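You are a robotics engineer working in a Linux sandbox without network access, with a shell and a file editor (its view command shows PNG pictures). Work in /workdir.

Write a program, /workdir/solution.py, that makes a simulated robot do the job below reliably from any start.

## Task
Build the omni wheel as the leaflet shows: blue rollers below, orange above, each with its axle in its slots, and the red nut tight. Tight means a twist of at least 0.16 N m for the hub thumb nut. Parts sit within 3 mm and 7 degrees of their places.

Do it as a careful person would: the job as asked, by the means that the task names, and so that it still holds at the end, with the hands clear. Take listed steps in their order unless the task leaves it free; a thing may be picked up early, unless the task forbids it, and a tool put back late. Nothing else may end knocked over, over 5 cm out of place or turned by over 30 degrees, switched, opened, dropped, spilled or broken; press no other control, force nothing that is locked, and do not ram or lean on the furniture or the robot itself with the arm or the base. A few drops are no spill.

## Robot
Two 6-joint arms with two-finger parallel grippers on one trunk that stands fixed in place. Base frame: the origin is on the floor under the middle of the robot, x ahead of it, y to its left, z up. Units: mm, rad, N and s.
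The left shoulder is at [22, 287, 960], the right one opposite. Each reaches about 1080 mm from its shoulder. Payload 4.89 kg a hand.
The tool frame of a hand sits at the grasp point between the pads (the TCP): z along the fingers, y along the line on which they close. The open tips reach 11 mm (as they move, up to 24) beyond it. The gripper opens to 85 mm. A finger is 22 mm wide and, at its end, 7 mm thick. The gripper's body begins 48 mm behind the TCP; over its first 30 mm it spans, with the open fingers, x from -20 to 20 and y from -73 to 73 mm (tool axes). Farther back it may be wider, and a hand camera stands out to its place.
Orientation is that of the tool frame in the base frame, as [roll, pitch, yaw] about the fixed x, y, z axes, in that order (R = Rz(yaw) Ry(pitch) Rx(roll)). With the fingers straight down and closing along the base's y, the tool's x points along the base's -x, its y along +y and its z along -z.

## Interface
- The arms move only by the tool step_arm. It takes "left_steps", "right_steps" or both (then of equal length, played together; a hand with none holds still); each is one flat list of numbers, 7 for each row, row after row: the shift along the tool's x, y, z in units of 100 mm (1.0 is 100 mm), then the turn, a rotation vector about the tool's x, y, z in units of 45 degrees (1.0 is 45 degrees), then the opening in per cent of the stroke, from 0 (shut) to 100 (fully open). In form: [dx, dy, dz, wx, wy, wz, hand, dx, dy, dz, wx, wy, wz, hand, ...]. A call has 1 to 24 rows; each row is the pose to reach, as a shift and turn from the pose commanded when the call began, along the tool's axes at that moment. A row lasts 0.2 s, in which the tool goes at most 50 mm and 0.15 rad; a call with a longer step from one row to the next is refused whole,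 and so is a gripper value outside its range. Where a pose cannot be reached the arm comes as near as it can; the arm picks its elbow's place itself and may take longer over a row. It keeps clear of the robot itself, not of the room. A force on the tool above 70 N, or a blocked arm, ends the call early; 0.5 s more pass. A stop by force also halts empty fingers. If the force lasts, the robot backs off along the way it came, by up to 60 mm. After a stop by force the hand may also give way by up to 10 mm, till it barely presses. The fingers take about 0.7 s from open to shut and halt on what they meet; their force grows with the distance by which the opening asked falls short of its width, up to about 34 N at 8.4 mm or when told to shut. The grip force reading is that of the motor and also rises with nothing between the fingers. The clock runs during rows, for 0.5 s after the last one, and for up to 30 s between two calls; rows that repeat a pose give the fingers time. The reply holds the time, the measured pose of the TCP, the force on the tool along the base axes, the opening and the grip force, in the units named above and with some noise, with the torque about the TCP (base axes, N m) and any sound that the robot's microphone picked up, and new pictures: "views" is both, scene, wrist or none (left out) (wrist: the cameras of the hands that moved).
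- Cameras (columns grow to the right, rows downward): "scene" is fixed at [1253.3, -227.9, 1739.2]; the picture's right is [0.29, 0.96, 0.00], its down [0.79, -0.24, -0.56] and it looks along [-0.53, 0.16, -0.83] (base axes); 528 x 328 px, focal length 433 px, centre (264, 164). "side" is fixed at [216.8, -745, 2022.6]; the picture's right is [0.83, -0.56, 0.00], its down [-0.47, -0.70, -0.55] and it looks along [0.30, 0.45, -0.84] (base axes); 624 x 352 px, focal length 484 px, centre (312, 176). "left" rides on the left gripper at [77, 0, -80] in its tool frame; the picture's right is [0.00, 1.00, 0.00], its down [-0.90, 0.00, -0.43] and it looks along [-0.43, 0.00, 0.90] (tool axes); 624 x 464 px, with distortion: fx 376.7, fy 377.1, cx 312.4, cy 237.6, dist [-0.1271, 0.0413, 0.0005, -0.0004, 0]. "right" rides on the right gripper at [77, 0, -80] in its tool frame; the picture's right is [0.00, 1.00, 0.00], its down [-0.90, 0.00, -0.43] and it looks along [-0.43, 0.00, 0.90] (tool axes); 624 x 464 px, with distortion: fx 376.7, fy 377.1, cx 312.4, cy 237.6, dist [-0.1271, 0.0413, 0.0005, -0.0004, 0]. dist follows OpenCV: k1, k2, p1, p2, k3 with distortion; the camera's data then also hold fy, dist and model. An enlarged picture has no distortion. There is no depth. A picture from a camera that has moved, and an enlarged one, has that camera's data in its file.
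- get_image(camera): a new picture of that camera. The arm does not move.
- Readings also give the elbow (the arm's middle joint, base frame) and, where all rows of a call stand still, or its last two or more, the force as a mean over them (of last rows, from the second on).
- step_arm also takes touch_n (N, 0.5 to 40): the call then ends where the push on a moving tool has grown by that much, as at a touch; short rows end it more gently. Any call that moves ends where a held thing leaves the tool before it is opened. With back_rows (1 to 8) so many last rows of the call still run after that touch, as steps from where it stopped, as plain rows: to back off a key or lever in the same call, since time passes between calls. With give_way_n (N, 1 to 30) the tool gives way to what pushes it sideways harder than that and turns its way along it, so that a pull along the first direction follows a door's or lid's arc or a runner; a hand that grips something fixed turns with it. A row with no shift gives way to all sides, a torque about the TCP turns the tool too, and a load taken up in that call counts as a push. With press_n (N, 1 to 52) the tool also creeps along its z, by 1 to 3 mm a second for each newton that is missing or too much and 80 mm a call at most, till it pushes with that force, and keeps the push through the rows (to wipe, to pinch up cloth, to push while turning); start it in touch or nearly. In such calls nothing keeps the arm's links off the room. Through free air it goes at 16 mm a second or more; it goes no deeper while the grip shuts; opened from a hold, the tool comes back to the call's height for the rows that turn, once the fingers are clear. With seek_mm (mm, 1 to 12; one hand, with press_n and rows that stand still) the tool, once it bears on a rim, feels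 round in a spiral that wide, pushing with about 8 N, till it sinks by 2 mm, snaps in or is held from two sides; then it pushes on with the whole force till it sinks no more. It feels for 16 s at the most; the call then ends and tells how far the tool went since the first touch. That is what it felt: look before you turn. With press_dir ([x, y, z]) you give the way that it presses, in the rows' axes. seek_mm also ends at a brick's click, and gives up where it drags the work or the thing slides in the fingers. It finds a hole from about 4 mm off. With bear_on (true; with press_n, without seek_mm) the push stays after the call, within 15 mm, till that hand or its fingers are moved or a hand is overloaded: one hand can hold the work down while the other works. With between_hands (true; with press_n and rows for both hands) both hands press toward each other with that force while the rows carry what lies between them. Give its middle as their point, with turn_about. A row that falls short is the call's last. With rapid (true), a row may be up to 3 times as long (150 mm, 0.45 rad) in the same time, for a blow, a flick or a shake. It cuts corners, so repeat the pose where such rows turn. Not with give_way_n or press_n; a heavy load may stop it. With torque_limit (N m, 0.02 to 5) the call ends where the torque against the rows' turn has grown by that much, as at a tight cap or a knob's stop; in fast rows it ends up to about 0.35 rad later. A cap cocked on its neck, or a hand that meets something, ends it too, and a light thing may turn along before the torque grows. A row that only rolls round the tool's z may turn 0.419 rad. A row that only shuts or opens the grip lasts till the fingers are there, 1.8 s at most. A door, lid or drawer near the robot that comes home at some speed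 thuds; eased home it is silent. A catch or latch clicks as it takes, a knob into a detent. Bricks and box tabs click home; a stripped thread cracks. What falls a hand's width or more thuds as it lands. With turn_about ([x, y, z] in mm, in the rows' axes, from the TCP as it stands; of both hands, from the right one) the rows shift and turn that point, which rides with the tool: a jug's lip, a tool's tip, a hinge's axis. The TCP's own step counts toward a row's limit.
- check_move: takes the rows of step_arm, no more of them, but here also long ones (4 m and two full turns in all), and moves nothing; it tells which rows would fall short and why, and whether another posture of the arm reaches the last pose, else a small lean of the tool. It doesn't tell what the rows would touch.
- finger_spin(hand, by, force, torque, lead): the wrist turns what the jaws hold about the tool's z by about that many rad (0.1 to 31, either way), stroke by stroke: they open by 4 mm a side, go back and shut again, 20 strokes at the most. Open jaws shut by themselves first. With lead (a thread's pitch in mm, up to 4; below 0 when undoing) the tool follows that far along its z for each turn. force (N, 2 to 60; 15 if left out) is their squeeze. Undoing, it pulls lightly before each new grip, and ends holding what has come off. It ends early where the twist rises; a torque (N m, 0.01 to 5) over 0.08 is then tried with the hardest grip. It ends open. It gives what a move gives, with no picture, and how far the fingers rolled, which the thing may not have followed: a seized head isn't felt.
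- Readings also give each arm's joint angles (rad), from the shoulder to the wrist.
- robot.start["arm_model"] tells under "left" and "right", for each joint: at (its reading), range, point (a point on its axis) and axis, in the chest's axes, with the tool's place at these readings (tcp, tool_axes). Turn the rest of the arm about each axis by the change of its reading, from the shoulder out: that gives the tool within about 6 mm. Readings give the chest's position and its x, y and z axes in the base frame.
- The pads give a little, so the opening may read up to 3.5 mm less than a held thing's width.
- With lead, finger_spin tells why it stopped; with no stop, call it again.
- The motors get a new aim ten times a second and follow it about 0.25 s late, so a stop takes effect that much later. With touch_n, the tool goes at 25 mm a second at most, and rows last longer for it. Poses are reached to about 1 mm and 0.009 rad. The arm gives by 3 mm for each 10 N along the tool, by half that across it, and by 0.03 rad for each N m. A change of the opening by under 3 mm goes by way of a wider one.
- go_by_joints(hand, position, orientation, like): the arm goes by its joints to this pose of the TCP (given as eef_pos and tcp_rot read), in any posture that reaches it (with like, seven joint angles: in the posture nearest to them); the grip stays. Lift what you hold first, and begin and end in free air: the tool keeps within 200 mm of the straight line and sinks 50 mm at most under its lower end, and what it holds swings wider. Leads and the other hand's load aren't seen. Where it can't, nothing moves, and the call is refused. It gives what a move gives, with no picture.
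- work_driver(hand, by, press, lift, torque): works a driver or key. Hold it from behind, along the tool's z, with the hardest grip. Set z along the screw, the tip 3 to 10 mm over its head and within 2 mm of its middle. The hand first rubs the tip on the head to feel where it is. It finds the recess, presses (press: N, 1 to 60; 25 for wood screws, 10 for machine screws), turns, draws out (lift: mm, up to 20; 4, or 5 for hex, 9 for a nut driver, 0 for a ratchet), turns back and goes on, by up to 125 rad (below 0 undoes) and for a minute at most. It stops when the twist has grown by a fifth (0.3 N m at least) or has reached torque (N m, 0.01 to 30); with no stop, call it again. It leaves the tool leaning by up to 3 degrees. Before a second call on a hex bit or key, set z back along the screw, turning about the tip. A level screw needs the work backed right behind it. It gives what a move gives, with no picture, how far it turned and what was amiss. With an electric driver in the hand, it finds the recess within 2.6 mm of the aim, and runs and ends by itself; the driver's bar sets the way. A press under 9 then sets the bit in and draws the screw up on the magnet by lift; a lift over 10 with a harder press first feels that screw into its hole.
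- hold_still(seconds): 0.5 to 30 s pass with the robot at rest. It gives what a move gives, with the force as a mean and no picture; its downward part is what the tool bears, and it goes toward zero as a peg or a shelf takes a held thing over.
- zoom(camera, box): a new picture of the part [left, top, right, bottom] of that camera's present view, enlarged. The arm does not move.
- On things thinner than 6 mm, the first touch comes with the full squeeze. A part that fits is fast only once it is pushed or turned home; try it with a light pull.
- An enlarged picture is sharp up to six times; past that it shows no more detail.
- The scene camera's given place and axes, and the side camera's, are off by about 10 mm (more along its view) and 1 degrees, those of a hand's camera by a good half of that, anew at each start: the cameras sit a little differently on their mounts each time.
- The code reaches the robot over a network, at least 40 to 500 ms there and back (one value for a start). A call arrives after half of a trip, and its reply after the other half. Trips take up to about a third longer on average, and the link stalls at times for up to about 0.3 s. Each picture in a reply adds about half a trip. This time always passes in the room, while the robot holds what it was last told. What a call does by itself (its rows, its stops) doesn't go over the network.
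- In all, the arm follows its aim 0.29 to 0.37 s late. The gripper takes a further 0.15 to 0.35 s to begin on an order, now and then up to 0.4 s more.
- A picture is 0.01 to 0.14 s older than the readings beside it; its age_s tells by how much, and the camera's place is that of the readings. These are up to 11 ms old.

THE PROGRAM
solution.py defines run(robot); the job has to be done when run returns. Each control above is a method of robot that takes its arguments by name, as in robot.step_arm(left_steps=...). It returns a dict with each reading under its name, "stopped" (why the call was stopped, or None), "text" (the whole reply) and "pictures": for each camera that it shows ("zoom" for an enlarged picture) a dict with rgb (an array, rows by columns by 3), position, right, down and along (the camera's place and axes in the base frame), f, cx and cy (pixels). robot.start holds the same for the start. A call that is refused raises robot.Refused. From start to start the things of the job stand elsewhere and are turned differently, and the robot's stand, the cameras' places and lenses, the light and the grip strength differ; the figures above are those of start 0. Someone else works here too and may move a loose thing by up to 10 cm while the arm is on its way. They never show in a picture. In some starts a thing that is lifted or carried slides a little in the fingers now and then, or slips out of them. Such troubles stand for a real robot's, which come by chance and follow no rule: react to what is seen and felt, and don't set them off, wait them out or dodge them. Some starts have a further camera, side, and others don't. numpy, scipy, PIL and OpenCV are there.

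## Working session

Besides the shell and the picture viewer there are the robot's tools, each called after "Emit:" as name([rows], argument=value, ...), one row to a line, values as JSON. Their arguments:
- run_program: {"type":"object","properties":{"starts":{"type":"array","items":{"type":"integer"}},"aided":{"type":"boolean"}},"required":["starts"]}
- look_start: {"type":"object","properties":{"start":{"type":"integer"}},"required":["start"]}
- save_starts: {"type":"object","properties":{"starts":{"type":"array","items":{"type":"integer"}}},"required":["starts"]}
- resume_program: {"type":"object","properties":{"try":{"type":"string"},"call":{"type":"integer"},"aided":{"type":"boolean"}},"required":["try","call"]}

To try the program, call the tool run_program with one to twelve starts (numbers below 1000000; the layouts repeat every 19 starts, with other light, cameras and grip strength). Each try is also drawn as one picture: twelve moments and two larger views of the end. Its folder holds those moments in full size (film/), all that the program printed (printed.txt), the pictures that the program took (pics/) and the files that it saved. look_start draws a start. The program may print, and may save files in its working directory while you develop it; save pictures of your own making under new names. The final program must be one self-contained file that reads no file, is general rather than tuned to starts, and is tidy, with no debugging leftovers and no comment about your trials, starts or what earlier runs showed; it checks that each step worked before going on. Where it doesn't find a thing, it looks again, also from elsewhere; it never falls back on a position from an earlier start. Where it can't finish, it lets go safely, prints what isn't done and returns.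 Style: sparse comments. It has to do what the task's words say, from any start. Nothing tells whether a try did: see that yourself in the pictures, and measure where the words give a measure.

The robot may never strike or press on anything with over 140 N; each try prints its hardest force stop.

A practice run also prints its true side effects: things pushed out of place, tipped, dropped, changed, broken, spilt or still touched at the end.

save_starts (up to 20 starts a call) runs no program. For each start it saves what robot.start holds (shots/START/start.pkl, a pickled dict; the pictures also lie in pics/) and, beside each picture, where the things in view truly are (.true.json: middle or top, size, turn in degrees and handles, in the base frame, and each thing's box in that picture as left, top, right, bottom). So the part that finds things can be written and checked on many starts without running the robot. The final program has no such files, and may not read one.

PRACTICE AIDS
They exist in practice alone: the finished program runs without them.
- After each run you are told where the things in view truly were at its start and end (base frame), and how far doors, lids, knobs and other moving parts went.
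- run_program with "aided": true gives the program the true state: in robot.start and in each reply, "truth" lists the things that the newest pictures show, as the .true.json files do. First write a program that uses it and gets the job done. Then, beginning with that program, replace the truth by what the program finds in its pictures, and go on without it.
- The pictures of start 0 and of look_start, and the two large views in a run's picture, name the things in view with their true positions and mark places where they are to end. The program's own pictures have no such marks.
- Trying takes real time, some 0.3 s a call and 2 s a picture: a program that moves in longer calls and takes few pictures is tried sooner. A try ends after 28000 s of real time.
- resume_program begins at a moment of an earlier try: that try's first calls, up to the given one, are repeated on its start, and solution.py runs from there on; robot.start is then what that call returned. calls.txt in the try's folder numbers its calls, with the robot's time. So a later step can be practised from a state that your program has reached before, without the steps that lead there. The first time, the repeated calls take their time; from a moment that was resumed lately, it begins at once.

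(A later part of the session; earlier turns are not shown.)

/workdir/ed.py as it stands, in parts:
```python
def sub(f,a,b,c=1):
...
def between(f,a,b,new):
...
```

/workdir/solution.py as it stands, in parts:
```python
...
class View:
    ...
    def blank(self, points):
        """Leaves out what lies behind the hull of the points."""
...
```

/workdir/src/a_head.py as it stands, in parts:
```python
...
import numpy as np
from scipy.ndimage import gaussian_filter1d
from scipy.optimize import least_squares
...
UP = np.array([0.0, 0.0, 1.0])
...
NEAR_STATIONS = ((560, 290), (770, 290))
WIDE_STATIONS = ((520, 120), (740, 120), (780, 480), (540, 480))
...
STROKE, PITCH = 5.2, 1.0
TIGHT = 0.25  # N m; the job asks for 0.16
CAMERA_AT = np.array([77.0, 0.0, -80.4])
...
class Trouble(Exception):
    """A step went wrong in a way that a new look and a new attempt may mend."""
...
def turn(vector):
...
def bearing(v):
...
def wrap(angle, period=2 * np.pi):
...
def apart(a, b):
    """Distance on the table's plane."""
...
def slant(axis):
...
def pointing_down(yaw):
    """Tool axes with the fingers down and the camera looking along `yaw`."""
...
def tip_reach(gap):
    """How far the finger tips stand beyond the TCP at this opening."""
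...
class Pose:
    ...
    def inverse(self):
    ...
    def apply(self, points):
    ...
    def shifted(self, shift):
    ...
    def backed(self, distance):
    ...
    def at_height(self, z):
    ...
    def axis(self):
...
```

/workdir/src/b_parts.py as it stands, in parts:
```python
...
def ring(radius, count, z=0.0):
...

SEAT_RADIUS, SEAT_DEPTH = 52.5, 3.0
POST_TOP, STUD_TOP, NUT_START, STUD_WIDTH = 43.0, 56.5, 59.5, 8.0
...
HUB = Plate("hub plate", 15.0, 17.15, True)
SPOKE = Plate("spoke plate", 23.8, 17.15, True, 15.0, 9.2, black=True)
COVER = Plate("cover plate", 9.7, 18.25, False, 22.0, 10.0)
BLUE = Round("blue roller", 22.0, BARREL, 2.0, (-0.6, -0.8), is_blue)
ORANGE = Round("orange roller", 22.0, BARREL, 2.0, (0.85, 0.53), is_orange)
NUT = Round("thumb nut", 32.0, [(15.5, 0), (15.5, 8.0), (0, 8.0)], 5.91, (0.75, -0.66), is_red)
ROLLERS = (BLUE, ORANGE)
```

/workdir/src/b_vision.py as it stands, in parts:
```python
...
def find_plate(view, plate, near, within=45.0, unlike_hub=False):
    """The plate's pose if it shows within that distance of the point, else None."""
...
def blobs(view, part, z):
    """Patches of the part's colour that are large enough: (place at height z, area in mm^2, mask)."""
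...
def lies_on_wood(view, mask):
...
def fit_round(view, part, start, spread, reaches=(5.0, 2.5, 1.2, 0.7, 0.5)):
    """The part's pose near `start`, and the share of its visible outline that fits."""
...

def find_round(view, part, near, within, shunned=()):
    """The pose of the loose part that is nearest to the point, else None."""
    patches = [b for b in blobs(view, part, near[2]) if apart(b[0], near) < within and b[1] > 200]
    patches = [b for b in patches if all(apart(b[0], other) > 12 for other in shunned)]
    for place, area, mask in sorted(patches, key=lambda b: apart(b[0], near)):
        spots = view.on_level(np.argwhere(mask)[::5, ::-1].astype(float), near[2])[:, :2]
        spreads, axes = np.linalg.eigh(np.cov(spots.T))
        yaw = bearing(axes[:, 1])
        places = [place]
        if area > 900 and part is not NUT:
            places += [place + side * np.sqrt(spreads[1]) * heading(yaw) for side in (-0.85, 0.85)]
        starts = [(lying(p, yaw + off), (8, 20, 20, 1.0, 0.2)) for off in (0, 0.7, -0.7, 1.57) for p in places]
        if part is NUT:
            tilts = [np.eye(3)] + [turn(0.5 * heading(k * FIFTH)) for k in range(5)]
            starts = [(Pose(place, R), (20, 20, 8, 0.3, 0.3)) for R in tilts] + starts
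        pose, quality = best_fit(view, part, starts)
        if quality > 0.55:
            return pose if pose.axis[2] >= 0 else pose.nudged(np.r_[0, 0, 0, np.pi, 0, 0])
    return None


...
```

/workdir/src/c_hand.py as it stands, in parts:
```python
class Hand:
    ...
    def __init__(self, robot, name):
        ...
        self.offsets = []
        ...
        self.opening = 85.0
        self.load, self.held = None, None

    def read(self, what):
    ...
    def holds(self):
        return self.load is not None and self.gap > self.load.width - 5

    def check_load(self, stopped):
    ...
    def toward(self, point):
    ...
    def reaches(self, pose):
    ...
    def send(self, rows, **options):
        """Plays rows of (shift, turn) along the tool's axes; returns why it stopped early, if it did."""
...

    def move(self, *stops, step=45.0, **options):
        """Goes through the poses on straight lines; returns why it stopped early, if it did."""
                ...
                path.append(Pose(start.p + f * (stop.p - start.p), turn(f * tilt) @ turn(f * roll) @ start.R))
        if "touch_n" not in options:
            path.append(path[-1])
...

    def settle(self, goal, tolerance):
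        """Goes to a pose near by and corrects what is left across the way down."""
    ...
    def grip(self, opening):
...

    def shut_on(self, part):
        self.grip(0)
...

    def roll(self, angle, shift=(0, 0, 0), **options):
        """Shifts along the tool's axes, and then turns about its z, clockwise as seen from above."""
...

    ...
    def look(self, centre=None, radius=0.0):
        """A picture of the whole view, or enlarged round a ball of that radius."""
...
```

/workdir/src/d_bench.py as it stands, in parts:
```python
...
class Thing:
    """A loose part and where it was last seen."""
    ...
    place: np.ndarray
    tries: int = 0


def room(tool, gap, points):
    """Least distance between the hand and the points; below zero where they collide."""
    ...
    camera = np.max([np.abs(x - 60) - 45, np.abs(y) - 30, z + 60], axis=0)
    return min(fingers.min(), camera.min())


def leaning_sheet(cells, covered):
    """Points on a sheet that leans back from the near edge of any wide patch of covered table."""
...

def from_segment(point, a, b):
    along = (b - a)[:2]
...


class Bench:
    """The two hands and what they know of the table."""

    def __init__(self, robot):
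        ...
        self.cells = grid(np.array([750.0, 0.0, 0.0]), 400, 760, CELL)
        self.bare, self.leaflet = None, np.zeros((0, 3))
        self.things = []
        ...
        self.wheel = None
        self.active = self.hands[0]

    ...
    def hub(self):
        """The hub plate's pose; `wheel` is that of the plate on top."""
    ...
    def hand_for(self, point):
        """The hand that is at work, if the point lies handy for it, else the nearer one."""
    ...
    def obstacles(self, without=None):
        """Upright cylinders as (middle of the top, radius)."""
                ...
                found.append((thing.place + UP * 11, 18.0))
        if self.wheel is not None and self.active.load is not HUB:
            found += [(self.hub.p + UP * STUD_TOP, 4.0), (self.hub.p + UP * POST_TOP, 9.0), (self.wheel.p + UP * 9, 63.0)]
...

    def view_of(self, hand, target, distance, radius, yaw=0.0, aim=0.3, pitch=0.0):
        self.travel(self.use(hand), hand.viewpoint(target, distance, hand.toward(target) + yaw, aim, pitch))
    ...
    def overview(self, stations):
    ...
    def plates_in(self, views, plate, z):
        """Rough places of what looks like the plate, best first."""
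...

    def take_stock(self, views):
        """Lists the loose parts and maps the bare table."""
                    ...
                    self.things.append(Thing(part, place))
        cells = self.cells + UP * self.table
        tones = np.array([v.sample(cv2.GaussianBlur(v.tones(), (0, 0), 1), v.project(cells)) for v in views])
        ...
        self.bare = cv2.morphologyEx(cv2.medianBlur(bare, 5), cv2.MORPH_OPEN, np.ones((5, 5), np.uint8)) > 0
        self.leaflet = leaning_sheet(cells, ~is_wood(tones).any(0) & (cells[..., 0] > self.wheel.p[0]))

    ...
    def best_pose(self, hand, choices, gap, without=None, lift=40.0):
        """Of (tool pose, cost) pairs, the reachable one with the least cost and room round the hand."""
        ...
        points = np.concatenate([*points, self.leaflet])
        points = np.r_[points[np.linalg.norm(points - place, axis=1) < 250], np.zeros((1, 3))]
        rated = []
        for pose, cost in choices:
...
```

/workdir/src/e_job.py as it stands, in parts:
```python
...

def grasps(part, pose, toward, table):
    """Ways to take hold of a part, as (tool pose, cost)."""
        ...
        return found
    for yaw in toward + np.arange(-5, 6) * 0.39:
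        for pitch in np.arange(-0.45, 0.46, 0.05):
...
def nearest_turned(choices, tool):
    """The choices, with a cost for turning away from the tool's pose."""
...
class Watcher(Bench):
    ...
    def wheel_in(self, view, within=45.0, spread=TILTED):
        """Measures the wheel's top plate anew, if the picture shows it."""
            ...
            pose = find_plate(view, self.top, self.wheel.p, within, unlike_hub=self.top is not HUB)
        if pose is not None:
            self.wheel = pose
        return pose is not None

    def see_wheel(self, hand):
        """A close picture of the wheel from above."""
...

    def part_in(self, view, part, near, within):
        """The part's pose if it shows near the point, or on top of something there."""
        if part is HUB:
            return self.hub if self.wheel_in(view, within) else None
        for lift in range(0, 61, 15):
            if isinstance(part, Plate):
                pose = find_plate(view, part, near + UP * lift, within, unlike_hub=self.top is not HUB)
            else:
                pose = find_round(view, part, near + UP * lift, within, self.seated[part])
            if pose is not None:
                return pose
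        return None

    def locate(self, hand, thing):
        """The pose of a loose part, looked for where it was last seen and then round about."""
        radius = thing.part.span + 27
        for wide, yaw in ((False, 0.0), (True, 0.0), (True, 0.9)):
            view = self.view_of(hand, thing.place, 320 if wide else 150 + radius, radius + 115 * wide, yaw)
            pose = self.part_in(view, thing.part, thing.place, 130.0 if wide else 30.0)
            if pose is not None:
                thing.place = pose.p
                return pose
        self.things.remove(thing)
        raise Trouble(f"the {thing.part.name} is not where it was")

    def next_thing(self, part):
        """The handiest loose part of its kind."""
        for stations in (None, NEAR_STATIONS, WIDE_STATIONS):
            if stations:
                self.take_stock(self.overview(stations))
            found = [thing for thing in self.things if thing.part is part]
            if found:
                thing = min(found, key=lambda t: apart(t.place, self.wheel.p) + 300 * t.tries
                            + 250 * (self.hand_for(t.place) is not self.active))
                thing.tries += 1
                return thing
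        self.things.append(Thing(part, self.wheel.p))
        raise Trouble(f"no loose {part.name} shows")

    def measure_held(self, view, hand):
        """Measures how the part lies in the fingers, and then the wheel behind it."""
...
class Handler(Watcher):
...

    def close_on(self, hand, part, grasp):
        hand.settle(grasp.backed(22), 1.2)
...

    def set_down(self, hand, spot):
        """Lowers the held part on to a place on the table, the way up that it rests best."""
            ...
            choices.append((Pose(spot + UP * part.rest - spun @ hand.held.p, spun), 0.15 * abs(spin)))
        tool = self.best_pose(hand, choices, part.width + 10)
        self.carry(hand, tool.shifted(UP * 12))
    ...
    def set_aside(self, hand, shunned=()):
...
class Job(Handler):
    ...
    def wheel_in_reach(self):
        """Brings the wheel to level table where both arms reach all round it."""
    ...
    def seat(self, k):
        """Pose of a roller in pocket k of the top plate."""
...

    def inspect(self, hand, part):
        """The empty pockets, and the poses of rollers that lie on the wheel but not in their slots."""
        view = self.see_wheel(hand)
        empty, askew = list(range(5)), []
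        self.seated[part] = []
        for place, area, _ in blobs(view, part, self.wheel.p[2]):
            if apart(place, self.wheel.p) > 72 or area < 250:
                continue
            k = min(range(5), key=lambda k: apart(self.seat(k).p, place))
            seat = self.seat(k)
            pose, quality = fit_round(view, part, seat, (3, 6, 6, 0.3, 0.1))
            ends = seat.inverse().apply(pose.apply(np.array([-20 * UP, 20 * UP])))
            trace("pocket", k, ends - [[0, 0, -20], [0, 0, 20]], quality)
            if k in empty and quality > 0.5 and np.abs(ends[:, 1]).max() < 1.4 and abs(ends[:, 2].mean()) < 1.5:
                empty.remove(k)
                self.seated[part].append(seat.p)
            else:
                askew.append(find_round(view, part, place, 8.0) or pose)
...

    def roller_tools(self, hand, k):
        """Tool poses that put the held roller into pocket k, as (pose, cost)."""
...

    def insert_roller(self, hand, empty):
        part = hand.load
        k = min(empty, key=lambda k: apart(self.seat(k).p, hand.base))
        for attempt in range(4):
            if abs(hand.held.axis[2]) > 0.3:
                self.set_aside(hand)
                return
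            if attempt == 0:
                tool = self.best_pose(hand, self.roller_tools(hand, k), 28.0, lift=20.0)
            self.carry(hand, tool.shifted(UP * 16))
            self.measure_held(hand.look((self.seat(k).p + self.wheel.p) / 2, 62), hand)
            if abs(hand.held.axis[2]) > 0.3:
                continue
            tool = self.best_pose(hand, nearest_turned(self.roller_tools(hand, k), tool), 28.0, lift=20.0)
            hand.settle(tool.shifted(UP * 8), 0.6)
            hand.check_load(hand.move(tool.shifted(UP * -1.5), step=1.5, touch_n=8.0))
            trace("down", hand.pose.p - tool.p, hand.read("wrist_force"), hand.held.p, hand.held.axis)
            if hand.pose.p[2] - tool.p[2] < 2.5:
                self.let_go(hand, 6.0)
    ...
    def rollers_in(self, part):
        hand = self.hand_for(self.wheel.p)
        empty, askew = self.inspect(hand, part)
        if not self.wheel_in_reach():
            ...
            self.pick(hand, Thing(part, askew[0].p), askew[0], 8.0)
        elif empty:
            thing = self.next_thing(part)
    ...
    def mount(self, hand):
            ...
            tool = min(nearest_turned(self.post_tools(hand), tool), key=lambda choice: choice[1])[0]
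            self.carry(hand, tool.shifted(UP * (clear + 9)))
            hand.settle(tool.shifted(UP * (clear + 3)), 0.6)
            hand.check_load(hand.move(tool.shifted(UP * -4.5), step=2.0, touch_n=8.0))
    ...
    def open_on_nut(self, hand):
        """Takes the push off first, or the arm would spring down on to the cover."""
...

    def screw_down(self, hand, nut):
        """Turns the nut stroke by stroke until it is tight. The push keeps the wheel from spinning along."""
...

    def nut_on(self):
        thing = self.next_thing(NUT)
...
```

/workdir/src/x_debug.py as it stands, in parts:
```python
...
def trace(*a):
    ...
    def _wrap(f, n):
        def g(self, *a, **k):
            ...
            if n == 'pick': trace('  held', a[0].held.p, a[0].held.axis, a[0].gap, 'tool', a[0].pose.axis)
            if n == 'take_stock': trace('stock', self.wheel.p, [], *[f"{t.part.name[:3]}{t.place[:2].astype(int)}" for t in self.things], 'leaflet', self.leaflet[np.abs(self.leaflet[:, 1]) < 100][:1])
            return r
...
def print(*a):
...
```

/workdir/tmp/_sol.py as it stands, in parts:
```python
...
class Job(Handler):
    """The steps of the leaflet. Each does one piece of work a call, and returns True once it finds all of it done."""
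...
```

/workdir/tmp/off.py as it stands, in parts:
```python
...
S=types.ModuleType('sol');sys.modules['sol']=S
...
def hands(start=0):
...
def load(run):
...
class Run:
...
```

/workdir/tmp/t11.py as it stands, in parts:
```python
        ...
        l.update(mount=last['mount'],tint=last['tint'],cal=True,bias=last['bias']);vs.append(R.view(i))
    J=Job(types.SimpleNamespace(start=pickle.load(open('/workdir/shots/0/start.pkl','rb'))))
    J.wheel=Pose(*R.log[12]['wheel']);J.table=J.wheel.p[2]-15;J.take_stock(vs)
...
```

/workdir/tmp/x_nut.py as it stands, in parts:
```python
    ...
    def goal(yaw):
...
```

View /workdir/tmp/m2.png

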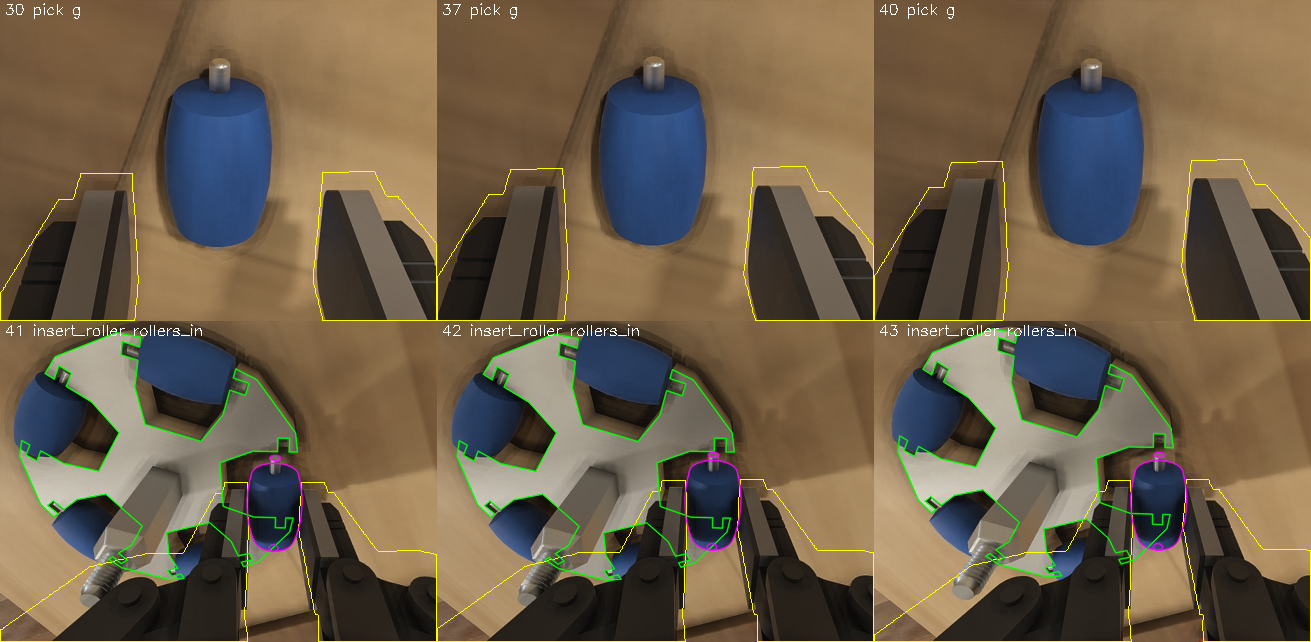

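View /workdir/tmp/m1.png

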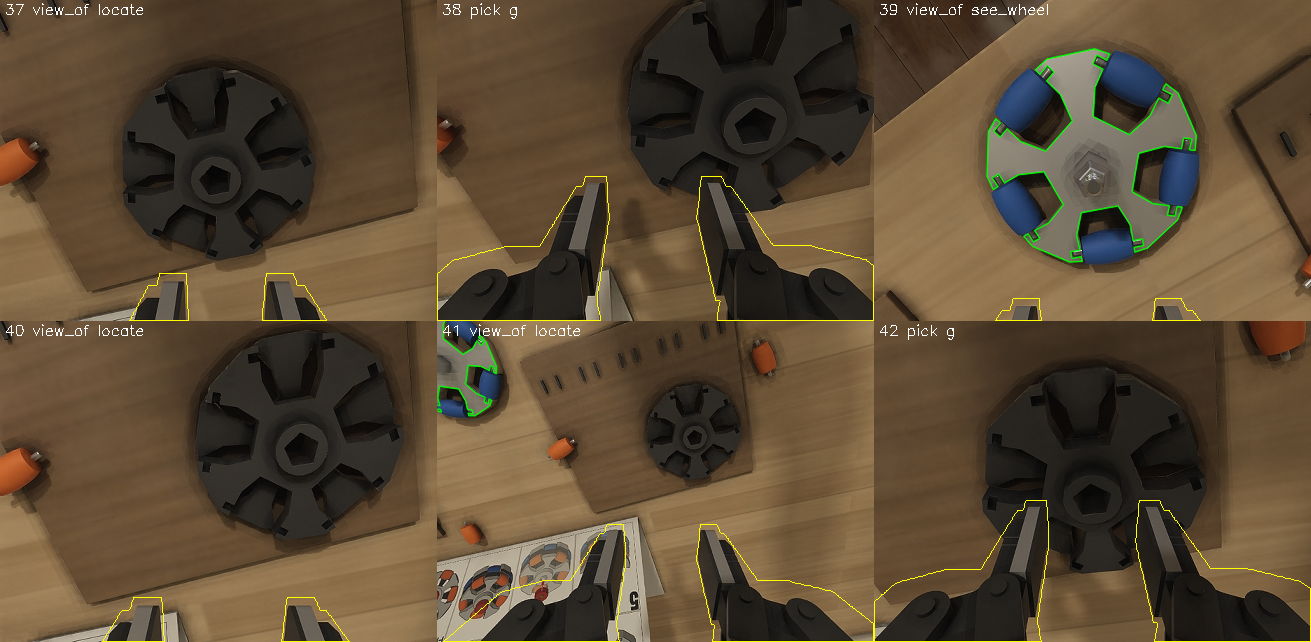

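```bash
cd /workdir && cp -r src tmp/src_v2 && cat > tmp/e1.py <<'EOF'
from ed import *
# ---- head / parts
sub('a_head.py', "TIGHT = 0.25  # N m; the job asks for 0.16", "TIGHT, FIRM = 0.22, 0.3  # N m: the least twist taken as tight (the job asks for 0.16), and the twist aimed for")
sub('b_parts.py', "SEAT_RADIUS, SEAT_DEPTH = 52.5, 3.0", "SEAT_RADIUS, SEAT_DEPTH, AXLE_LENGTH = 52.5, 3.0, 45.0")
# ---- vision
between('b_vision.py', "def find_round(view, part, near, within, shunned=()):", "    for place, area, mask in sorted(patches", '''def find_round(view, part, near, within):
    """The pose of the loose part that is nearest to the point, else None."""
    patches = [b for b in blobs(view, part, near[2]) if apart(b[0], near) < within and b[1] > 200]
''')
# ---- hand
sub('c_hand.py', "        self.load, self.held = None, None\n", "        self.load, self.held, self.hold_width = None, None, 0.0\n")
sub('c_hand.py', "self.gap > self.load.width - 5", "self.gap > self.hold_width - 5")
between('c_hand.py', "    def move(self, *stops", "        if \"touch_n\" not in options:", '''    def turning(self, start, stop):
        """The tool's axes as a function of the share of the way, and the angle that they turn through."""
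        # The wrist cannot roll past the direction that points back at the shoulder.
        rolls = [wrap(s.yaw - self.toward(s.p) - np.pi) for s in (start, stop)]
        roll = UP * (rolls[1] - rolls[0] + self.toward(stop.p) - self.toward(start.p))
        tilt = Rotation.from_matrix(stop.R @ (turn(roll) @ start.R).T).as_rotvec()
        return lambda f: turn(f * tilt) @ turn(f * roll) @ start.R, np.linalg.norm(roll) + np.linalg.norm(tilt)

    def move(self, *stops, step=45.0, **options):
        """Goes through the poses on straight lines; returns why it stopped early, if it did."""
        path = [self.pose]
        for stop in stops:
            start = path[-1]
            axes, angle = self.turning(start, stop)
            count = int(max(np.linalg.norm(stop.p - start.p) / step, angle / 0.135)) + 1
            path += [Pose(start.p + f * (stop.p - start.p), axes(f)) for f in np.arange(1, count + 1) / count]
''')
between('c_hand.py', "    def shut_on(self, part):", "    def roll(self", '''    def shut_on(self, part, width):
        self.grip(0)
        if not width - 4.5 < self.gap < width + 2.5:
            raise Trouble(f"the fingers shut to {self.gap:.0f} mm on the {part.name}")
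        self.hold_width = width

''')
# ---- bench
sub('d_bench.py', "    tries: int = 0\n", "")
sub('d_bench.py', "    return min(fingers.min(), camera.min())", "    return np.minimum(fingers, camera).min(initial=np.inf)")
sub('d_bench.py', "        points = np.r_[points[np.linalg.norm(points - place, axis=1) < 250], np.zeros((1, 3))]\n", "        points = points[np.linalg.norm(points - place, axis=1) < 250]\n")
between('d_bench.py', "def from_segment(", "class Bench:", '''def spaced_along(corners, spacing):
    """Evenly spaced points on the level line through the corners, and their distances from its start."""
    marks = np.r_[0, np.cumsum([apart(a, b) + 1e-6 for a, b in zip(corners, corners[1:])])]
    steps = np.linspace(0, marks[-1], int(marks[-1] / spacing) + 2)
    return np.array([np.interp(steps, marks, column) for column in np.transpose(corners)]).T, steps


''')
between('d_bench.py', "        self.bare, self.leaflet = None", "        self.active = self.hands[0]", '''        self.bare, self.near_edge, self.leaflet = None, 0.0, np.zeros((0, 3))
        self.things, self.misses = [], []
        self.stack, self.seated = [HUB], []
        self.wheel, self.wheel_doubt = None, 0.0
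''')
between('d_bench.py', "        if self.wheel is not None and self.active.load is not HUB:", "    def view_of(", '''        if self.active.load is not HUB:
            wheel = [(self.hub.p + UP * STUD_TOP, 4.0), (self.hub.p + UP * POST_TOP, 9.0), (self.wheel.p + UP * 9, 63.0)]
            found += [(top, radius + self.wheel_doubt) for top, radius in wheel]
        return found

    def low_way(self, hand, goal):
        """Poses that take the load to above or below the goal.

        A dropped part bounces and rolls, so the way keeps low, and away from the table's edge.
        """
        start, part = hand.pose, hand.load
        hang = np.linalg.norm(hand.held.p) + part.rest + 8
        axes, _ = hand.turning(start, goal)
        detours = [(start.p, goal.p)]
        if isinstance(part, Round):
            detours += [(start.p + (x, 0, 0), via) for x in (0, 40, 80, 120) for via in (goal.p, *goal.p + ring(70, 8))]
        ways = []
        for detour in detours:
            points, steps = spaced_along([start.p, *detour, goal.p], 20.0)
            floor = np.full(len(points), max(self.table + 30, start.p[2] - hang))
            for top, radius in self.obstacles():
                near = np.linalg.norm((points - top)[:, :2], axis=1) < radius + max(part.span + 12, 38)
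                floor[near] = np.maximum(floor[near], top[2])
            floor = maximum_filter1d(floor, 3)
            poses = [Pose(p, axes(s / steps[-1])).at_height(z + hang) for p, s, z in zip(points, steps, floor)]
            risk = (floor - self.table) * (1 + 60 * np.exp((self.near_edge - points[:, 0]) / 35))
            barred = sum(not hand.reaches(pose) or room(pose, part.width, self.leaflet) < 5 for pose in poses)
            ways.append((risk.mean() * steps[-1] * (1 + 10 * barred), poses))
        return min(ways, key=lambda way: way[0])[1]

    def travel(self, hand, goal):
        """Moves an empty hand, above all the parts."""
        start, stops = hand.pose, [goal]
        if apart(start.p, goal.p) > 25 or abs(wrap(start.yaw - goal.yaw)) > 0.3:
            stops = [end.at_height(self.table + 115) for end in (start, goal) if end.p[2] < self.table + 115] + stops
        stopped = hand.move(*stops)
        if stopped:
            raise Trouble(f"the {hand.name} arm stopped: {stopped}")

''')
sub('a_head.py', "import gaussian_filter1d", "import gaussian_filter1d, maximum_filter1d")
between('d_bench.py', "    def take_stock(self, views):", "        cells = self.cells + UP * self.table", '''    def loose_in(self, views, part):
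        """Rough places of parts of this kind that lie beside the wheel, best first."""
        if isinstance(part, Plate):
            places = self.plates_in(views, part, self.table + 6 + part.thickness)
            return [place for place in places if apart(place, self.wheel.p) > 40][:2]
        plates = [thing.place for thing in self.things if isinstance(thing.part, Plate)]
        patches, places = [], []
        for view in views:
            view.blank(np.r_[self.wheel.apply(ring(64, 30, 8)), self.hub.apply(ring(64, 30, -HUB.thickness))])
            patches += [(place, area) for place, area, mask in blobs(view, part, self.table + 13)
                        if lies_on_wood(view, mask) or any(apart(place, plate) < 75 for plate in plates)]
        for place, area in sorted(patches, key=lambda patch: -patch[1]):
            if 200 < area < 1600 and all(apart(place, other) > 24 for other in places):
                places.append(place)
        return places

    def take_stock(self, views):
        """Lists the loose parts and maps the bare table."""
        self.things = []
        for part in (SPOKE, COVER, BLUE, ORANGE, NUT):
            if part not in self.stack:
                self.things += [Thing(part, place) for place in self.loose_in(views, part)]
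''')
sub('d_bench.py', "        self.leaflet = leaning_sheet(", "        self.near_edge = np.median(cells[self.bare.argmax(0), 0, 0][self.bare.any(0)])\n        self.leaflet = leaning_sheet(")
# ---- job
between('e_job.py', "def grasps(part, pose, toward, table):", "    for yaw in toward", '''def grasps(part, pose, width, toward, table):
    """Ways to take hold of a part where it is that wide, as (tool pose, cost)."""
    tip = tip_reach(width)
    found = []
    if part in ROLLERS or slant(pose.axis) > 1.0:
        for yaw in bearing(pose.axis) + np.array([0, np.pi]) + np.pi / 2 * (width == AXLE_LENGTH):
            for roll in np.arange(-0.4, 0.41, 0.1):
                for pitch in np.arange(-0.5, 0.51, 0.1):
                    R = pointing_down(yaw) @ turn([roll, 0, 0]) @ turn([0, pitch, 0])
                    low = 11 * abs(R[2, 0]) + (width / 2 + 13) * abs(R[2, 1])
                    depth = np.clip(pose.p[2] - table - 2.5 - low, 3.0, 7.0)
                    skew = abs(abs(R[:, 2] @ pose.axis) - 0.4 * (part is NUT))
                    found.append((Pose(pose.p + R[:, 2] * (depth - tip), R), 0.6 * abs(roll) + skew + 0.3 * abs(pitch)))
        return found
''')
sub('e_job.py', "        if pose is not None:\n            self.wheel = pose\n        return pose is not None", "        if pose is not None:\n            self.wheel = pose\n        self.wheel_doubt = 110.0 * (pose is None)\n        return pose is not None")
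between('e_job.py', "    def part_in(self, view, part, near, within):", "    def measure_held(", '''    def part_in(self, view, part, near, within):
        """The part's pose if it shows near the point, or higher or lower there."""
        if part is HUB:
            return self.hub if self.wheel_in(view, within) else None
        if part in ROLLERS:
            self.hide_seated(view)
        for place in near + np.outer((0, 15, -15, 30, -30, 45, 60), UP):
            if place[2] < self.table:
                continue
            if isinstance(part, Plate):
                pose = find_plate(view, part, place, within, unlike_hub=self.top is not HUB)
            else:
                pose = find_round(view, part, place, within)
            if pose is not None:
                return pose
        return None

    def hide_seated(self, view):
        for pose in self.seated:
            view.blank(pose.apply(BLUE.hull))

    def locate(self, hand, thing):
        """The pose of a loose part, looked for where it was last seen and then round about."""
        part, radius = thing.part, thing.part.span + 27
        others = [other.place for other in self.things if other.part is part and other is not thing]
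        for attempt, yaw in enumerate((0.0, 0.9, -0.9)):
            if attempt:
                places = self.loose_in([self.view_of(hand, thing.place, 340, 400, yaw / 2)], part)
                places = [p for p in places if apart(p, thing.place) < 280 and all(apart(p, o) > 25 for o in others)]
                thing.place = min(places, key=lambda p: apart(p, thing.place), default=thing.place)
            pose = self.part_in(self.view_of(hand, thing.place, 150 + radius, radius, yaw), part, thing.place, 30.0)
            if pose is not None:
                thing.place = pose.p
                return pose
        self.forget(thing)
        raise Trouble(f"the {part.name} is not where it was")

    def forget(self, thing):
        self.things = [other for other in self.things if other is not thing]

    def misses_at(self, place):
        """How often the fingers have failed to get hold of something there."""
        return sum(apart(place, miss) < 20 for miss in self.misses)

    def next_thing(self, part):
        """The handiest loose part of its kind."""
        for stations in (None, NEAR_STATIONS, WIDE_STATIONS):
            if stations:
                self.take_stock(self.overview(stations))
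            found = [thing for thing in self.things if thing.part is part]
            if found:
                return min(found, key=lambda t: apart(t.place, self.wheel.p) + 300 * self.misses_at(t.place)
                           + 250 * (self.hand_for(t.place) is not self.active))
        if part not in ROLLERS:
            self.things.append(Thing(part, self.wheel.p))
        raise Trouble(f"no loose {part.name} shows")

''')
between('e_job.py', "    def close_on(self, hand, part, grasp):", "    def set_down(", '''    def close_on(self, hand, part, grasp, width, slack=4.5):
        hand.settle(grasp.backed(22), 1.2)
        hand.move(grasp, step=4.0, touch_n=4.0)
        short = (grasp.p - hand.pose.p) @ grasp.axis
        if short > slack:
            raise Trouble(f"the fingers met something {short:.0f} mm above the {part.name}")
        hand.shut_on(part, width)

    def pick(self, hand, thing, pose=None, spare=12.0):
        """Grasps a part, after a last look from close by, and checks that it is held."""
        part = thing.part
        pose = pose or self.locate(hand, thing)
        misses = self.misses_at(pose.p)
        self.misses.append(pose.p)
        # A roller that lies against something is taken by the ends of its axle.
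        width = AXLE_LENGTH if part in ROLLERS and misses % 2 else part.width
        hand.opening = width + (spare if misses < 2 else 6.0)
        for _ in range(4):
            choices = grasps(part, pose, width, hand.toward(pose.p), self.table)
            grasp = self.best_pose(hand, choices, hand.opening, thing)
            self.travel(hand, grasp.backed(28))
            before, pose = pose, self.part_in(hand.look(pose.p, part.span + 13), part, pose.p, 25.0)
            if pose is None:
                raise Trouble(f"the {part.name} has moved")
            thing.place = pose.p
            if np.linalg.norm(pose.p - before.p) < 5:
                break
        choices = nearest_turned(grasps(part, pose, width, hand.toward(pose.p), self.table), grasp)
        grasp = self.best_pose(hand, choices, hand.opening, thing)
        depth = tip_reach(width) - grasp.inverse().apply(pose.p)[2]
        self.close_on(hand, part, grasp, width, depth - 0.5 if part in ROLLERS else 4.5)
        hand.load, hand.held = part, hand.pose.inverse() @ pose
        hand.held.p[1] = 0.0
        self.misses.pop()
        self.forget(thing)

    def carry(self, hand, goal):
        """Takes the held part to a pose of the tool."""
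        way = self.low_way(hand, goal)
        trace("carry", hand.pose.p.round(), goal.p.round(), [p.p.round() for p in way[::3]])
        if goal.p[2] > way[-1].p[2]:
            way.append(goal)
        hand.check_load(hand.move(*way, step=25.0))
        if way[-1] is not goal:
            hand.check_load(hand.move(goal, step=5.0, touch_n=6.0))

    def let_go(self, hand, spare):
        """Opens and draws back; returns where the part was left."""
        pose = hand.pose @ hand.held
        hand.grip(hand.hold_width + spare)
        hand.load = None
        hand.move(hand.pose.backed(30), step=10.0)
        return pose

''')
sub('e_job.py', "tool = self.best_pose(hand, choices, part.width + 10)", "tool = self.best_pose(hand, choices, hand.hold_width + 10)")
between('e_job.py', "    def inspect(self, hand, part):", "    def roller_tools(", '''    def inspect(self, hand, part):
        """The empty pockets, and the places of rollers that lie on the wheel but not in their slots."""
        view = self.see_wheel(hand)
        empty, self.seated = [], []
        for k in range(5):
            pose, quality = fit_round(view, part, self.seat(k), (3, 6, 6, 0.3, 0.1))
            ends = self.seat(k).inverse().apply(pose.apply(np.array([-20 * UP, 20 * UP])))
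            if quality: trace("pocket", k, ends - [[0, 0, -20], [0, 0, 20]], quality)
            if quality > 0.5 and np.abs(ends[:, 1]).max() < 1.4 and abs(ends[:, 2].mean()) < 1.5:
                self.seated.append(pose)
            else:
                empty.append(k)
        self.hide_seated(view)
        patches = blobs(view, part, self.wheel.p[2])
        return empty, [place for place, area, _ in patches if apart(place, self.wheel.p) < 72 and area > 250]

''')
between('e_job.py', "    def insert_roller(self, hand, empty):", "            hand.settle(tool.shifted(UP * 8), 0.6)", '''    def insert_roller(self, hand, empty):
        """Lowers the held roller into an empty pocket, or lays it down for a better grip."""
        part = hand.load
        k = min(empty, key=lambda k: apart(self.seat(k).p, hand.pose.p))
        for attempt in range(4):
            if abs(hand.held.axis[0]) < 0.95:
                self.set_aside(hand)
                return
            if attempt == 0:
                tool = self.best_pose(hand, self.roller_tools(hand, k), 28.0, lift=20.0)
                self.carry(hand, tool.shifted(UP * 16))
            else:
                hand.check_load(hand.move(tool.shifted(UP * 16), step=8.0))
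            self.measure_held(hand.look((self.seat(k).p + self.wheel.p) / 2, 62), hand)
            if abs(hand.held.axis[0]) < 0.95:
                continue
            tool = self.best_pose(hand, nearest_turned(self.roller_tools(hand, k), tool), 28.0, lift=20.0)
''')
between('e_job.py', "        empty, askew = self.inspect(hand, part)", "        elif empty:", '''        empty, strays = self.inspect(hand, part)
        if not self.wheel_in_reach():
            return False
        if strays and empty:
            self.pick(hand, Thing(part, strays[0]), spare=8.0)
''')
sub('e_job.py', "            self.carry(hand, tool.shifted(UP * (clear + 9)))\n", "            hand.check_load(hand.move(tool.shifted(UP * (clear + 9)), step=20.0))\n")
sub('e_job.py', "            self.things.remove(thing)\n            self.stack.append(thing.part)", "            self.forget(thing)\n            self.stack.append(thing.part)")
between('e_job.py', "    def screw_down(self, hand, nut):", "    def nut_on(self):", '''    def regrip_nut(self, hand, grasp):
        self.open_on_nut(hand)
        back = wrap(hand.pose.yaw - np.pi - hand.toward(hand.pose.p)) - STROKE / 2
        hand.roll(back, hand.pose.inverse().apply(grasp.p))
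        hand.shut_on(NUT, NUT.width)

    def screw_down(self, hand, nut):
        """Turns the nut stroke by stroke until it is tight. The push keeps the wheel from spinning along."""
        boss = self.wheel.p[2] + COVER.boss_height
        tips = Pose(nut.p, pointing_down(hand.toward(nut.p) + STROKE / 2)).at_height(boss + 7)
        grasp = tips.backed(tip_reach(NUT.width))
        due = (nut.p[2] - NUT.rest - boss) / PITCH * 2 * np.pi / STROKE + 1
        hand.opening = NUT.width + 12
        self.travel(hand, grasp.backed(28))
        self.close_on(hand, NUT, grasp, NUT.width)
        for stroke in range(12):
            stopped = hand.roll(STROKE, press_n=12.0, torque_limit=0.15)
            trace("stroke", hand.pose.p - grasp.p, wrap(hand.pose.yaw - np.pi - hand.toward(hand.pose.p)), hand.read("wrist_force"), hand.read("ft_torque"))
            if stopped or stroke >= due:
                self.regrip_nut(hand, grasp)
                self.tightened = self.twist_hard(hand, grasp.p[2] - 5.5) > TIGHT
                if self.tightened:
                    break
            self.regrip_nut(hand, grasp)
        self.open_on_nut(hand)
        hand.move(hand.pose.backed(30), step=10.0)

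    def twist_hard(self, hand, lowest):
        """Turns the nut in small steps; returns the greatest twist that was felt twice running.

        It ends where the fingers slide down to `lowest`, as rubbing on the cover would pass for twist.
        """
        push, twists, held = 13.0, [0.0], 0.0
        hand.send([np.zeros(6)] * 4, press_n=push, bear_on=True)
        log = []
        for count in range(14):
            hand.roll(0.03, press_n=push, bear_on=True)
            log.append((push, hand.read("ft_torque")[2], hand.pose.p[2] - lowest))
            if hand.pose.p[2] < lowest:
                break
            twists.append(hand.read("ft_torque")[2])
            held = max(held, min(twists[-2:]))
            if held > FIRM or count > 5 and max(twists[-2:]) < 0.12:
                break
            if 0.15 < twists[-1] < twists[-2] + 0.03:
                push = min(push + 2, 23.0)
        trace("twists", held, *np.array(log).T)
        return held

''')
sub('x_debug.py', "'leaflet', self.leaflet", "'edge', self.near_edge, 'leaflet', self.leaflet")
EOF
python3 -c "import sys; sys.path.insert(0,'/workdir'); exec(open('tmp/e1.py').read())" && ./mk.sh src/x_debug.py && python3 lint.py | head -30; grep -n "things.remove\|\.tries\|self.route\|seated\[" solution.py; cat tmp/off.py
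```

```text
1602 solution.py
undefined set()
attrs? {'step_arm', 'zoom', 'as_matrix', 'from_euler', 'start', 'write', 'from_rotvec', 'from_matrix', 'x', 'as_rotvec', 'extract_stack', 'Refused'}
unused {'run'} {'__getattr__', '__matmul__'}
global? top self
long [197, 1463, 1543, 1544, 1572, 1583, 1594]
import json,glob,pickle,sys,os,types
import numpy as np,cv2
sys.path.insert(0,'/workdir/tmp')
from mont import mont
np.set_printoptions(suppress=True,linewidth=200,precision=2)
S=types.ModuleType('sol');sys.modules['sol']=S
src=''.join(open(f).read() for f in sorted(glob.glob('/workdir/src/[a-w]_*.py')))
open('/workdir/tmp/_sol.py','w').write(src)
exec(compile(src,'/workdir/tmp/_sol.py','exec'),S.__dict__)
globals().update({k:v for k,v in S.__dict__.items() if not k.startswith('__')})
def pic(f):
    d=json.load(open(f[:-4]+'.json'));d['rgb']=cv2.imread(f)[...,::-1];return d
def hands(start=0):
    r=types.SimpleNamespace(start=pickle.load(open(f'/workdir/shots/{start%19}/start.pkl','rb')))
    return {n:Hand(r,n) for n in ('left','right')}
def load(run):
    J=json.load(open(run+'/log.json'));fs=sorted(glob.glob(run+'/pics/*_zoom.png'))
    assert len(fs)==len(J['log'])
    return [(l,pic(f)) for l,f in zip(J['log'],fs)],J.get('things')
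def canvas(v,k=1,mask=True):
    im=np.ascontiguousarray(np.uint8(v.rgb.clip(0,255))[...,::-1])
    im=cv2.resize(im,None,fx=k,fy=k,interpolation=cv2.INTER_CUBIC)
    if mask:
        m=cv2.resize(v.free,None,fx=k,fy=k,interpolation=cv2.INTER_NEAREST)
        cv2.drawContours(im,cv2.findContours(1-m,cv2.RETR_LIST,cv2.CHAIN_APPROX_NONE)[0],-1,(0,255,255),1)
    return im
def poly(im,v,pts,k=1,col=(0,255,0),closed=True):
    p=(v.project(pts)+.5)*k-.5
    cv2.polylines(im,[np.int32(p*16)],closed,col,1,cv2.LINE_AA,4)
def draw(im,v,part,pose,k=1,col=(0,255,0)):
    if isinstance(part,Plate):
        poly(im,v,pose.apply(part.outline),k,col)
        if part.boss_radius: poly(im,v,pose.apply(ring(part.boss_radius,36,part.boss_height)),k,col)
    else:
        prof=[(15.85,8),(6,8)] if part.name=='thumb nut' else BARREL[:-1]
        P=np.concatenate([ring(r,48,s*z) for r,z in prof for s in (1,-1)])
        px=(v.project(pose.apply(P))+.5)*k-.5
        cv2.polylines(im,[cv2.convexHull(np.int32(px*16))],True,col,1,cv2.LINE_AA,4)
        if part.name=='thumb nut':
            poly(im,v,pose.apply(ring(15.85,48,8)),k,col);poly(im,v,pose.apply(ring(6,48,8)),k,col)
        else:
            for s in (1,-1): poly(im,v,pose.apply(ring(2,16,22.5*s)),k,col)
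def dots(im,v,rays,k=1,col=(255,0,255)):
    for p in (v.project(v.camera.p+rays*100)+.5)*k-.5: cv2.circle(im,tuple(np.int32(p*16)),12,col,-1,cv2.LINE_AA,4)
PARTS={p.name:p for p in (HUB,SPOKE,COVER,BLUE,ORANGE,NUT)}
class Run:
    def __init__(s,run):
        s.dir=run if '/' in run else sorted(glob.glob(f'/workdir/runs/{run}*'))[0]
        s.log=pickle.load(open(s.dir+'/log.pkl','rb'));s.fs=sorted(glob.glob(s.dir+'/pics/*_zoom.png'))
    def view(s,i):
        l=s.log[i];h=hands()[l['hand']];h.mount,h.tint,h.calibrated=l['mount'],l['tint'],l['cal'];h.bias=l.get('bias',np.zeros(3))
        v=View(pic(s.fs[i]),h,l['gap']);v.l=l
        v.wheel=l['wheel'] and Pose(*l['wheel']);v.held=l['held'] and Pose(*l['held']);v.load=PARTS.get(l['load']);v.top=PARTS[l['top']]
        return v
    def show(s,ids,cols=3,k=1,out='tmp/m1.png',over=True):
        ims=[]
        for i in ids:
            v=s.view(i);im=canvas(v,k,over)
            nx=s.log[min(i+1,len(s.log)-1)]
            if over and nx['wheel']: draw(im,v,PARTS[nx['top']],Pose(*nx['wheel']),k)
            if over and v.load and nx['held']: draw(im,v,v.load,v.tool@Pose(*nx['held']),k,(255,0,255))
            cv2.putText(im,f"{i} {v.l['by'][-1]} {v.l['by'][-2]}",(4,14),0,.5,(255,255,255),1);ims.append(im)
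        mont(ims,cols,out)
def edots(im,v,part,pose,k):
    rows,off,found,seen=round_edges(v,part,pose,1.0)
    q=pose.apply(rows[:,:3]+rows[:,3:6]*(off*found)[:,None])
    for p,f,s,kind in zip((v.project(q)+.5)*k-.5,found,seen,rows[:,6]):
        if f or s: cv2.circle(im,tuple(np.int32(p*16)),20,((255,0,255),(255,255,0),(0,255,255))[int(kind)] if f else (0,0,255),-1,cv2.LINE_AA,4)
```

```bash
cd /workdir && cat > tmp/t13.py <<'EOF'
from off import *
import time
S.trace=lambda *a:None
def job_for(v,nx):
    r=types.SimpleNamespace(start=pickle.load(open('/workdir/shots/0/start.pkl','rb')))
    J=Job(r); J.stack=[HUB,SPOKE,COVER][:[HUB,SPOKE,COVER].index(v.top)+1]; J.wheel=Pose(*nx['wheel']); return J
for run in sys.argv[1:]:
    R=Run(run); out=[]; t0=time.time(); n=0
    for i,l in enumerate(R.log[:-1]):
        if 'inspect' in l['by'] and 'inspect' not in R.log[i+1]['by']:
            v=R.view(i); J=job_for(v,R.log[i+1]); J.see_wheel=lambda h:v
            part=BLUE if v.top is HUB else ORANGE
            e,s=J.inspect(None,part); n+=1
            out.append(f"{5-len(e)}"+(f"+{len(s)}@{i}" if s else ''))
    print(run,' '.join(out), f"{(time.time()-t0)/n:.2f}s")
    idx=[i for i,l in enumerate(R.log) if 'overview' in l['by']]
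    groups=np.split(idx,np.where(np.diff(idx)>1)[0]+1)
    for g in groups[:4]:
        nx=R.log[12 if g[0]==0 else g[-1]+1]
        views=[]
        for i in g:
            if g[0]==0:
                same=[l for l in R.log[12:] if l['hand']==R.log[i]['hand']][0]
                R.log[i].update(mount=same['mount'],bias=same['bias'],tint=same['tint'],cal=True)
            views.append(R.view(i))
        J=job_for(views[0],nx); J.table=J.hub.p[2]-15
        J.take_stock(views)
        print('   ',g[0],J.near_edge,' '.join(f"{t.part.name[:3]}{t.place[:2].astype(int)}".replace(' ',',') for t in J.things))
EOF
cd tmp && python3 t13.py 012_start1 012_start12 012_start16 012_start3 012_start5 012_start6 012_start7 012_start9 012_start11 012_start14 2>&1 | cut -c1-250
```

```text
012_start1 0 1 2 2 3 4 5 0 1 2 3 3 3 3 3 3 3 3 4 4 4 4 4 4 4 5 0.44s
    0 546.0 spo[836,276] cov[,790,-320] blu[,649,-364] blu[,648,-423] blu[809,,62] blu[642,358] blu[,845,-109] ora[729,248] ora[,736,-476] ora[,857,-462] ora[738,,56] ora[,843,-218] ora[748,775] thu[,639,-524]
    72 546.0 cov[,790,-320] ora[,738,-419] ora[,797,-241] thu[,639,-524]
    102 546.0 cov[,790,-320] ora[,654,-200] ora[748,776] thu[,639,-524]
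012_start12 0 0 0 1 2 2 2 3 4 4 4 4 4 4 4 4 4 4 4 4 4 4 4 0.55s
    0 642.0 spo[898,246] cov[,878,-256] blu[737,145] blu[886,,63] blu[718,399] blu[,793,-479] blu[,956,-464] ora[,676,-435] ora[,676,-267] ora[,694,-205] ora[685,,95] ora[722,-77] thu[,800,-147]
    43 642.0 spo[898,246] cov[,880,-256] ora[,694,-205] ora[,680,-145] ora[,676,-434] ora[,677,-267] ora[686,,95] ora[840,829] ora[842,917] thu[,800,-146]
    60 642.0 spo[898,246] cov[,878,-256] ora[,694,-205] ora[,681,-145] ora[838,829] ora[,677,-267] ora[,676,-434] ora[686,,96] ora[843,916] thu[,800,-146]
    77 642.0 spo[898,246] cov[,880,-256] blu[905,929] ora[833,829] ora[,694,-204] ora[,680,-144] ora[,676,-434] ora[,677,-267] ora[686,,95] ora[842,916] thu[,799,-146]
012_start16 0 0 0 0 0 1 2 3 4 5 0 1 2 3 3 3 4 4 5 0.49s
    0 642.0 spo[888,320] cov[,890,-118] blu[922,-11] blu[775,195] blu[681,382] blu[694,547] blu[,914,-321] ora[,971,-273] ora[,682,-124] ora[685,,85] ora[777,512] ora[967,,93] thu[,684,-210]
    78 642.0 cov[,892,-118] ora[786,175] thu[,684,-211]
012_start3 0 0 0 1 1 2 3 4 5 0 1 2 3 4 5 0.50s
    0 642.0 spo[938,366] cov[,930,-190] blu[873,178] blu[727,161] blu[,820,-459] blu[724,511] blu[,985,-313] ora[,837,-322] ora[,826,-233] ora[,880,-438] ora[749,,91] ora[993,189] thu[,687,-314]
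012_start5 0 0 1 2 3 4 5 0 1 2 3 4 5 0.53s
    0 498.0 spo[688,360] cov[,762,-110] blu[680,489] blu[563,170] blu[587,102] blu[,536,-197] blu[715,565] ora[,816,-228] ora[741,242] ora[,556,-336] ora[544,337] ora[547,,30] thu[,697,-270]
012_start6 0 0 0 1 2 3 4 5 0 1 2 3 4 5 0.50s
    0 594.0 spo[868,360] cov[,850,-224] blu[,717,-249] blu[719,,13] blu[621,299] blu[648,393] blu[705,-73] ora[,639,-231] ora[792,119] ora[,733,-435] ora[,654,-351] ora[854,,90] thu[,648,-140]
012_start7 0 0 0 1 2 3 4 5 0 1 2 3 4 5 0.54s
    0 642.0 spo[910,144] cov[,934,-380] blu[962,860] blu[825,268] blu[726,369] blu[,700,-163] blu[842,,,0] blu[,875,-520] ora[750,251] ora[679,207] ora[,912,-201] ora[,764,-184] ora[789,-43] ora[840,777] thu[,778,-525]
012_start9 0 0 0 0 1 2 3 4 5 0 1 2 3 4 5 0.47s
    0 642.0 spo[850,200] cov[,914,-280] blu[,823,-414] blu[683,182] blu[,702,-299] blu[932,400] blu[728,,51] ora[932,297] ora[,707,-505] ora[,741,-137] ora[753,-45] ora[886,,33] ora[845,823] thu[,928,-429]
012_start11 0 0 1 2 3 4 5 5 0 1 2 3 4 5 5 0.57s
    0 642.0 spo[898,214] cov[,900,-230] blu[775,284] blu[699,262] blu[,949,-374] blu[969,,-6] blu[,949,-458] ora[870,,87] ora[,796,-514] ora[,853,-465] ora[,967,-129] ora[821,365] ora[845,822] thu[,778,-238]
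012_start14 0 0 1 2 3 3 4 4 5 0 1 2 3 4 5 0.54s
    0 546.0 spo[814,236] cov[,834,-352] blu[,674,-156] blu[641,284] blu[687,368] blu[709,472] blu[588,,-8] ora[747,-96] ora[575,284] ora[,591,-214] ora[657,-42] ora[,583,-131] thu[875,,14]
```

```bash
cd /workdir && cat > tmp/t14.py <<'EOF'
exec(open('t13.py').read().split("for run in")[0])
ims=[]
for run in sys.argv[1:]:
    R=Run(run); views=[]
    for i in range(4):
        same=[l for l in R.log[12:] if l['hand']==R.log[i]['hand']][0]
        R.log[i].update(mount=same['mount'],bias=same['bias'],tint=same['tint'],cal=True); views.append(R.view(i))
    J=job_for(views[0],R.log[12]); J.table=J.hub.p[2]-15; J.take_stock(views)
    J.wheel=Pose(*R.log[30]['wheel']) if R.log[30]['top']=='hub plate' else J.wheel
    im=cv2.cvtColor(np.uint8(J.bare)*90+60,cv2.COLOR_GRAY2BGR); im=cv2.resize(im,None,fx=3,fy=3,interpolation=0)
    px=lambda p:(int((p[1]+760)/4*3),int((p[0]-350)/4*3))
    for top,r in J.obstacles(): cv2.circle(im,px(top),int(r*.75),(255,255,255),1)
    t0=time.time()
    for n,t in enumerate([t for t in J.things if t.part in ROLLERS and abs(t.place[1])<700]):
        h=min(J.hands,key=lambda h:apart(h.base,t.place)); J.active=h
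        h.load=t.part; h.held=Pose(np.array([0,0,17.5]),np.array([[0,0,1],[0,1,0],[-1,0,0.]]))
        h.reply=dict(h.reply); h.reply[h.name+'_eef_pos']=t.place+UP*17; h.reply[h.name+'_tcp_rot']=Rotation.from_matrix(pointing_down(h.toward(t.place))).as_euler('xyz')
        th=J.things; J.things=[x for x in th if x is not t]
        tool=J.best_pose(h,J.roller_tools(h,n%5),28.,lift=20.)
        way=J.low_way(h,tool.shifted(UP*16)); J.things=th
        for a,b in zip(way,way[1:]): cv2.line(im,px(a.p),px(b.p),(0,255,0) if b.p[2]<815 else (0,255,255) if b.p[2]<835 else (0,0,255),1)
    print(time.time()-t0)
    ims.append(im[120:520,60:-60])
cv2.imwrite('m1.png',np.concatenate(ims))
EOF
cd tmp && python3 t14.py 012_start12 012_start6
```

```text
4.337970972061157
4.467631816864014
```

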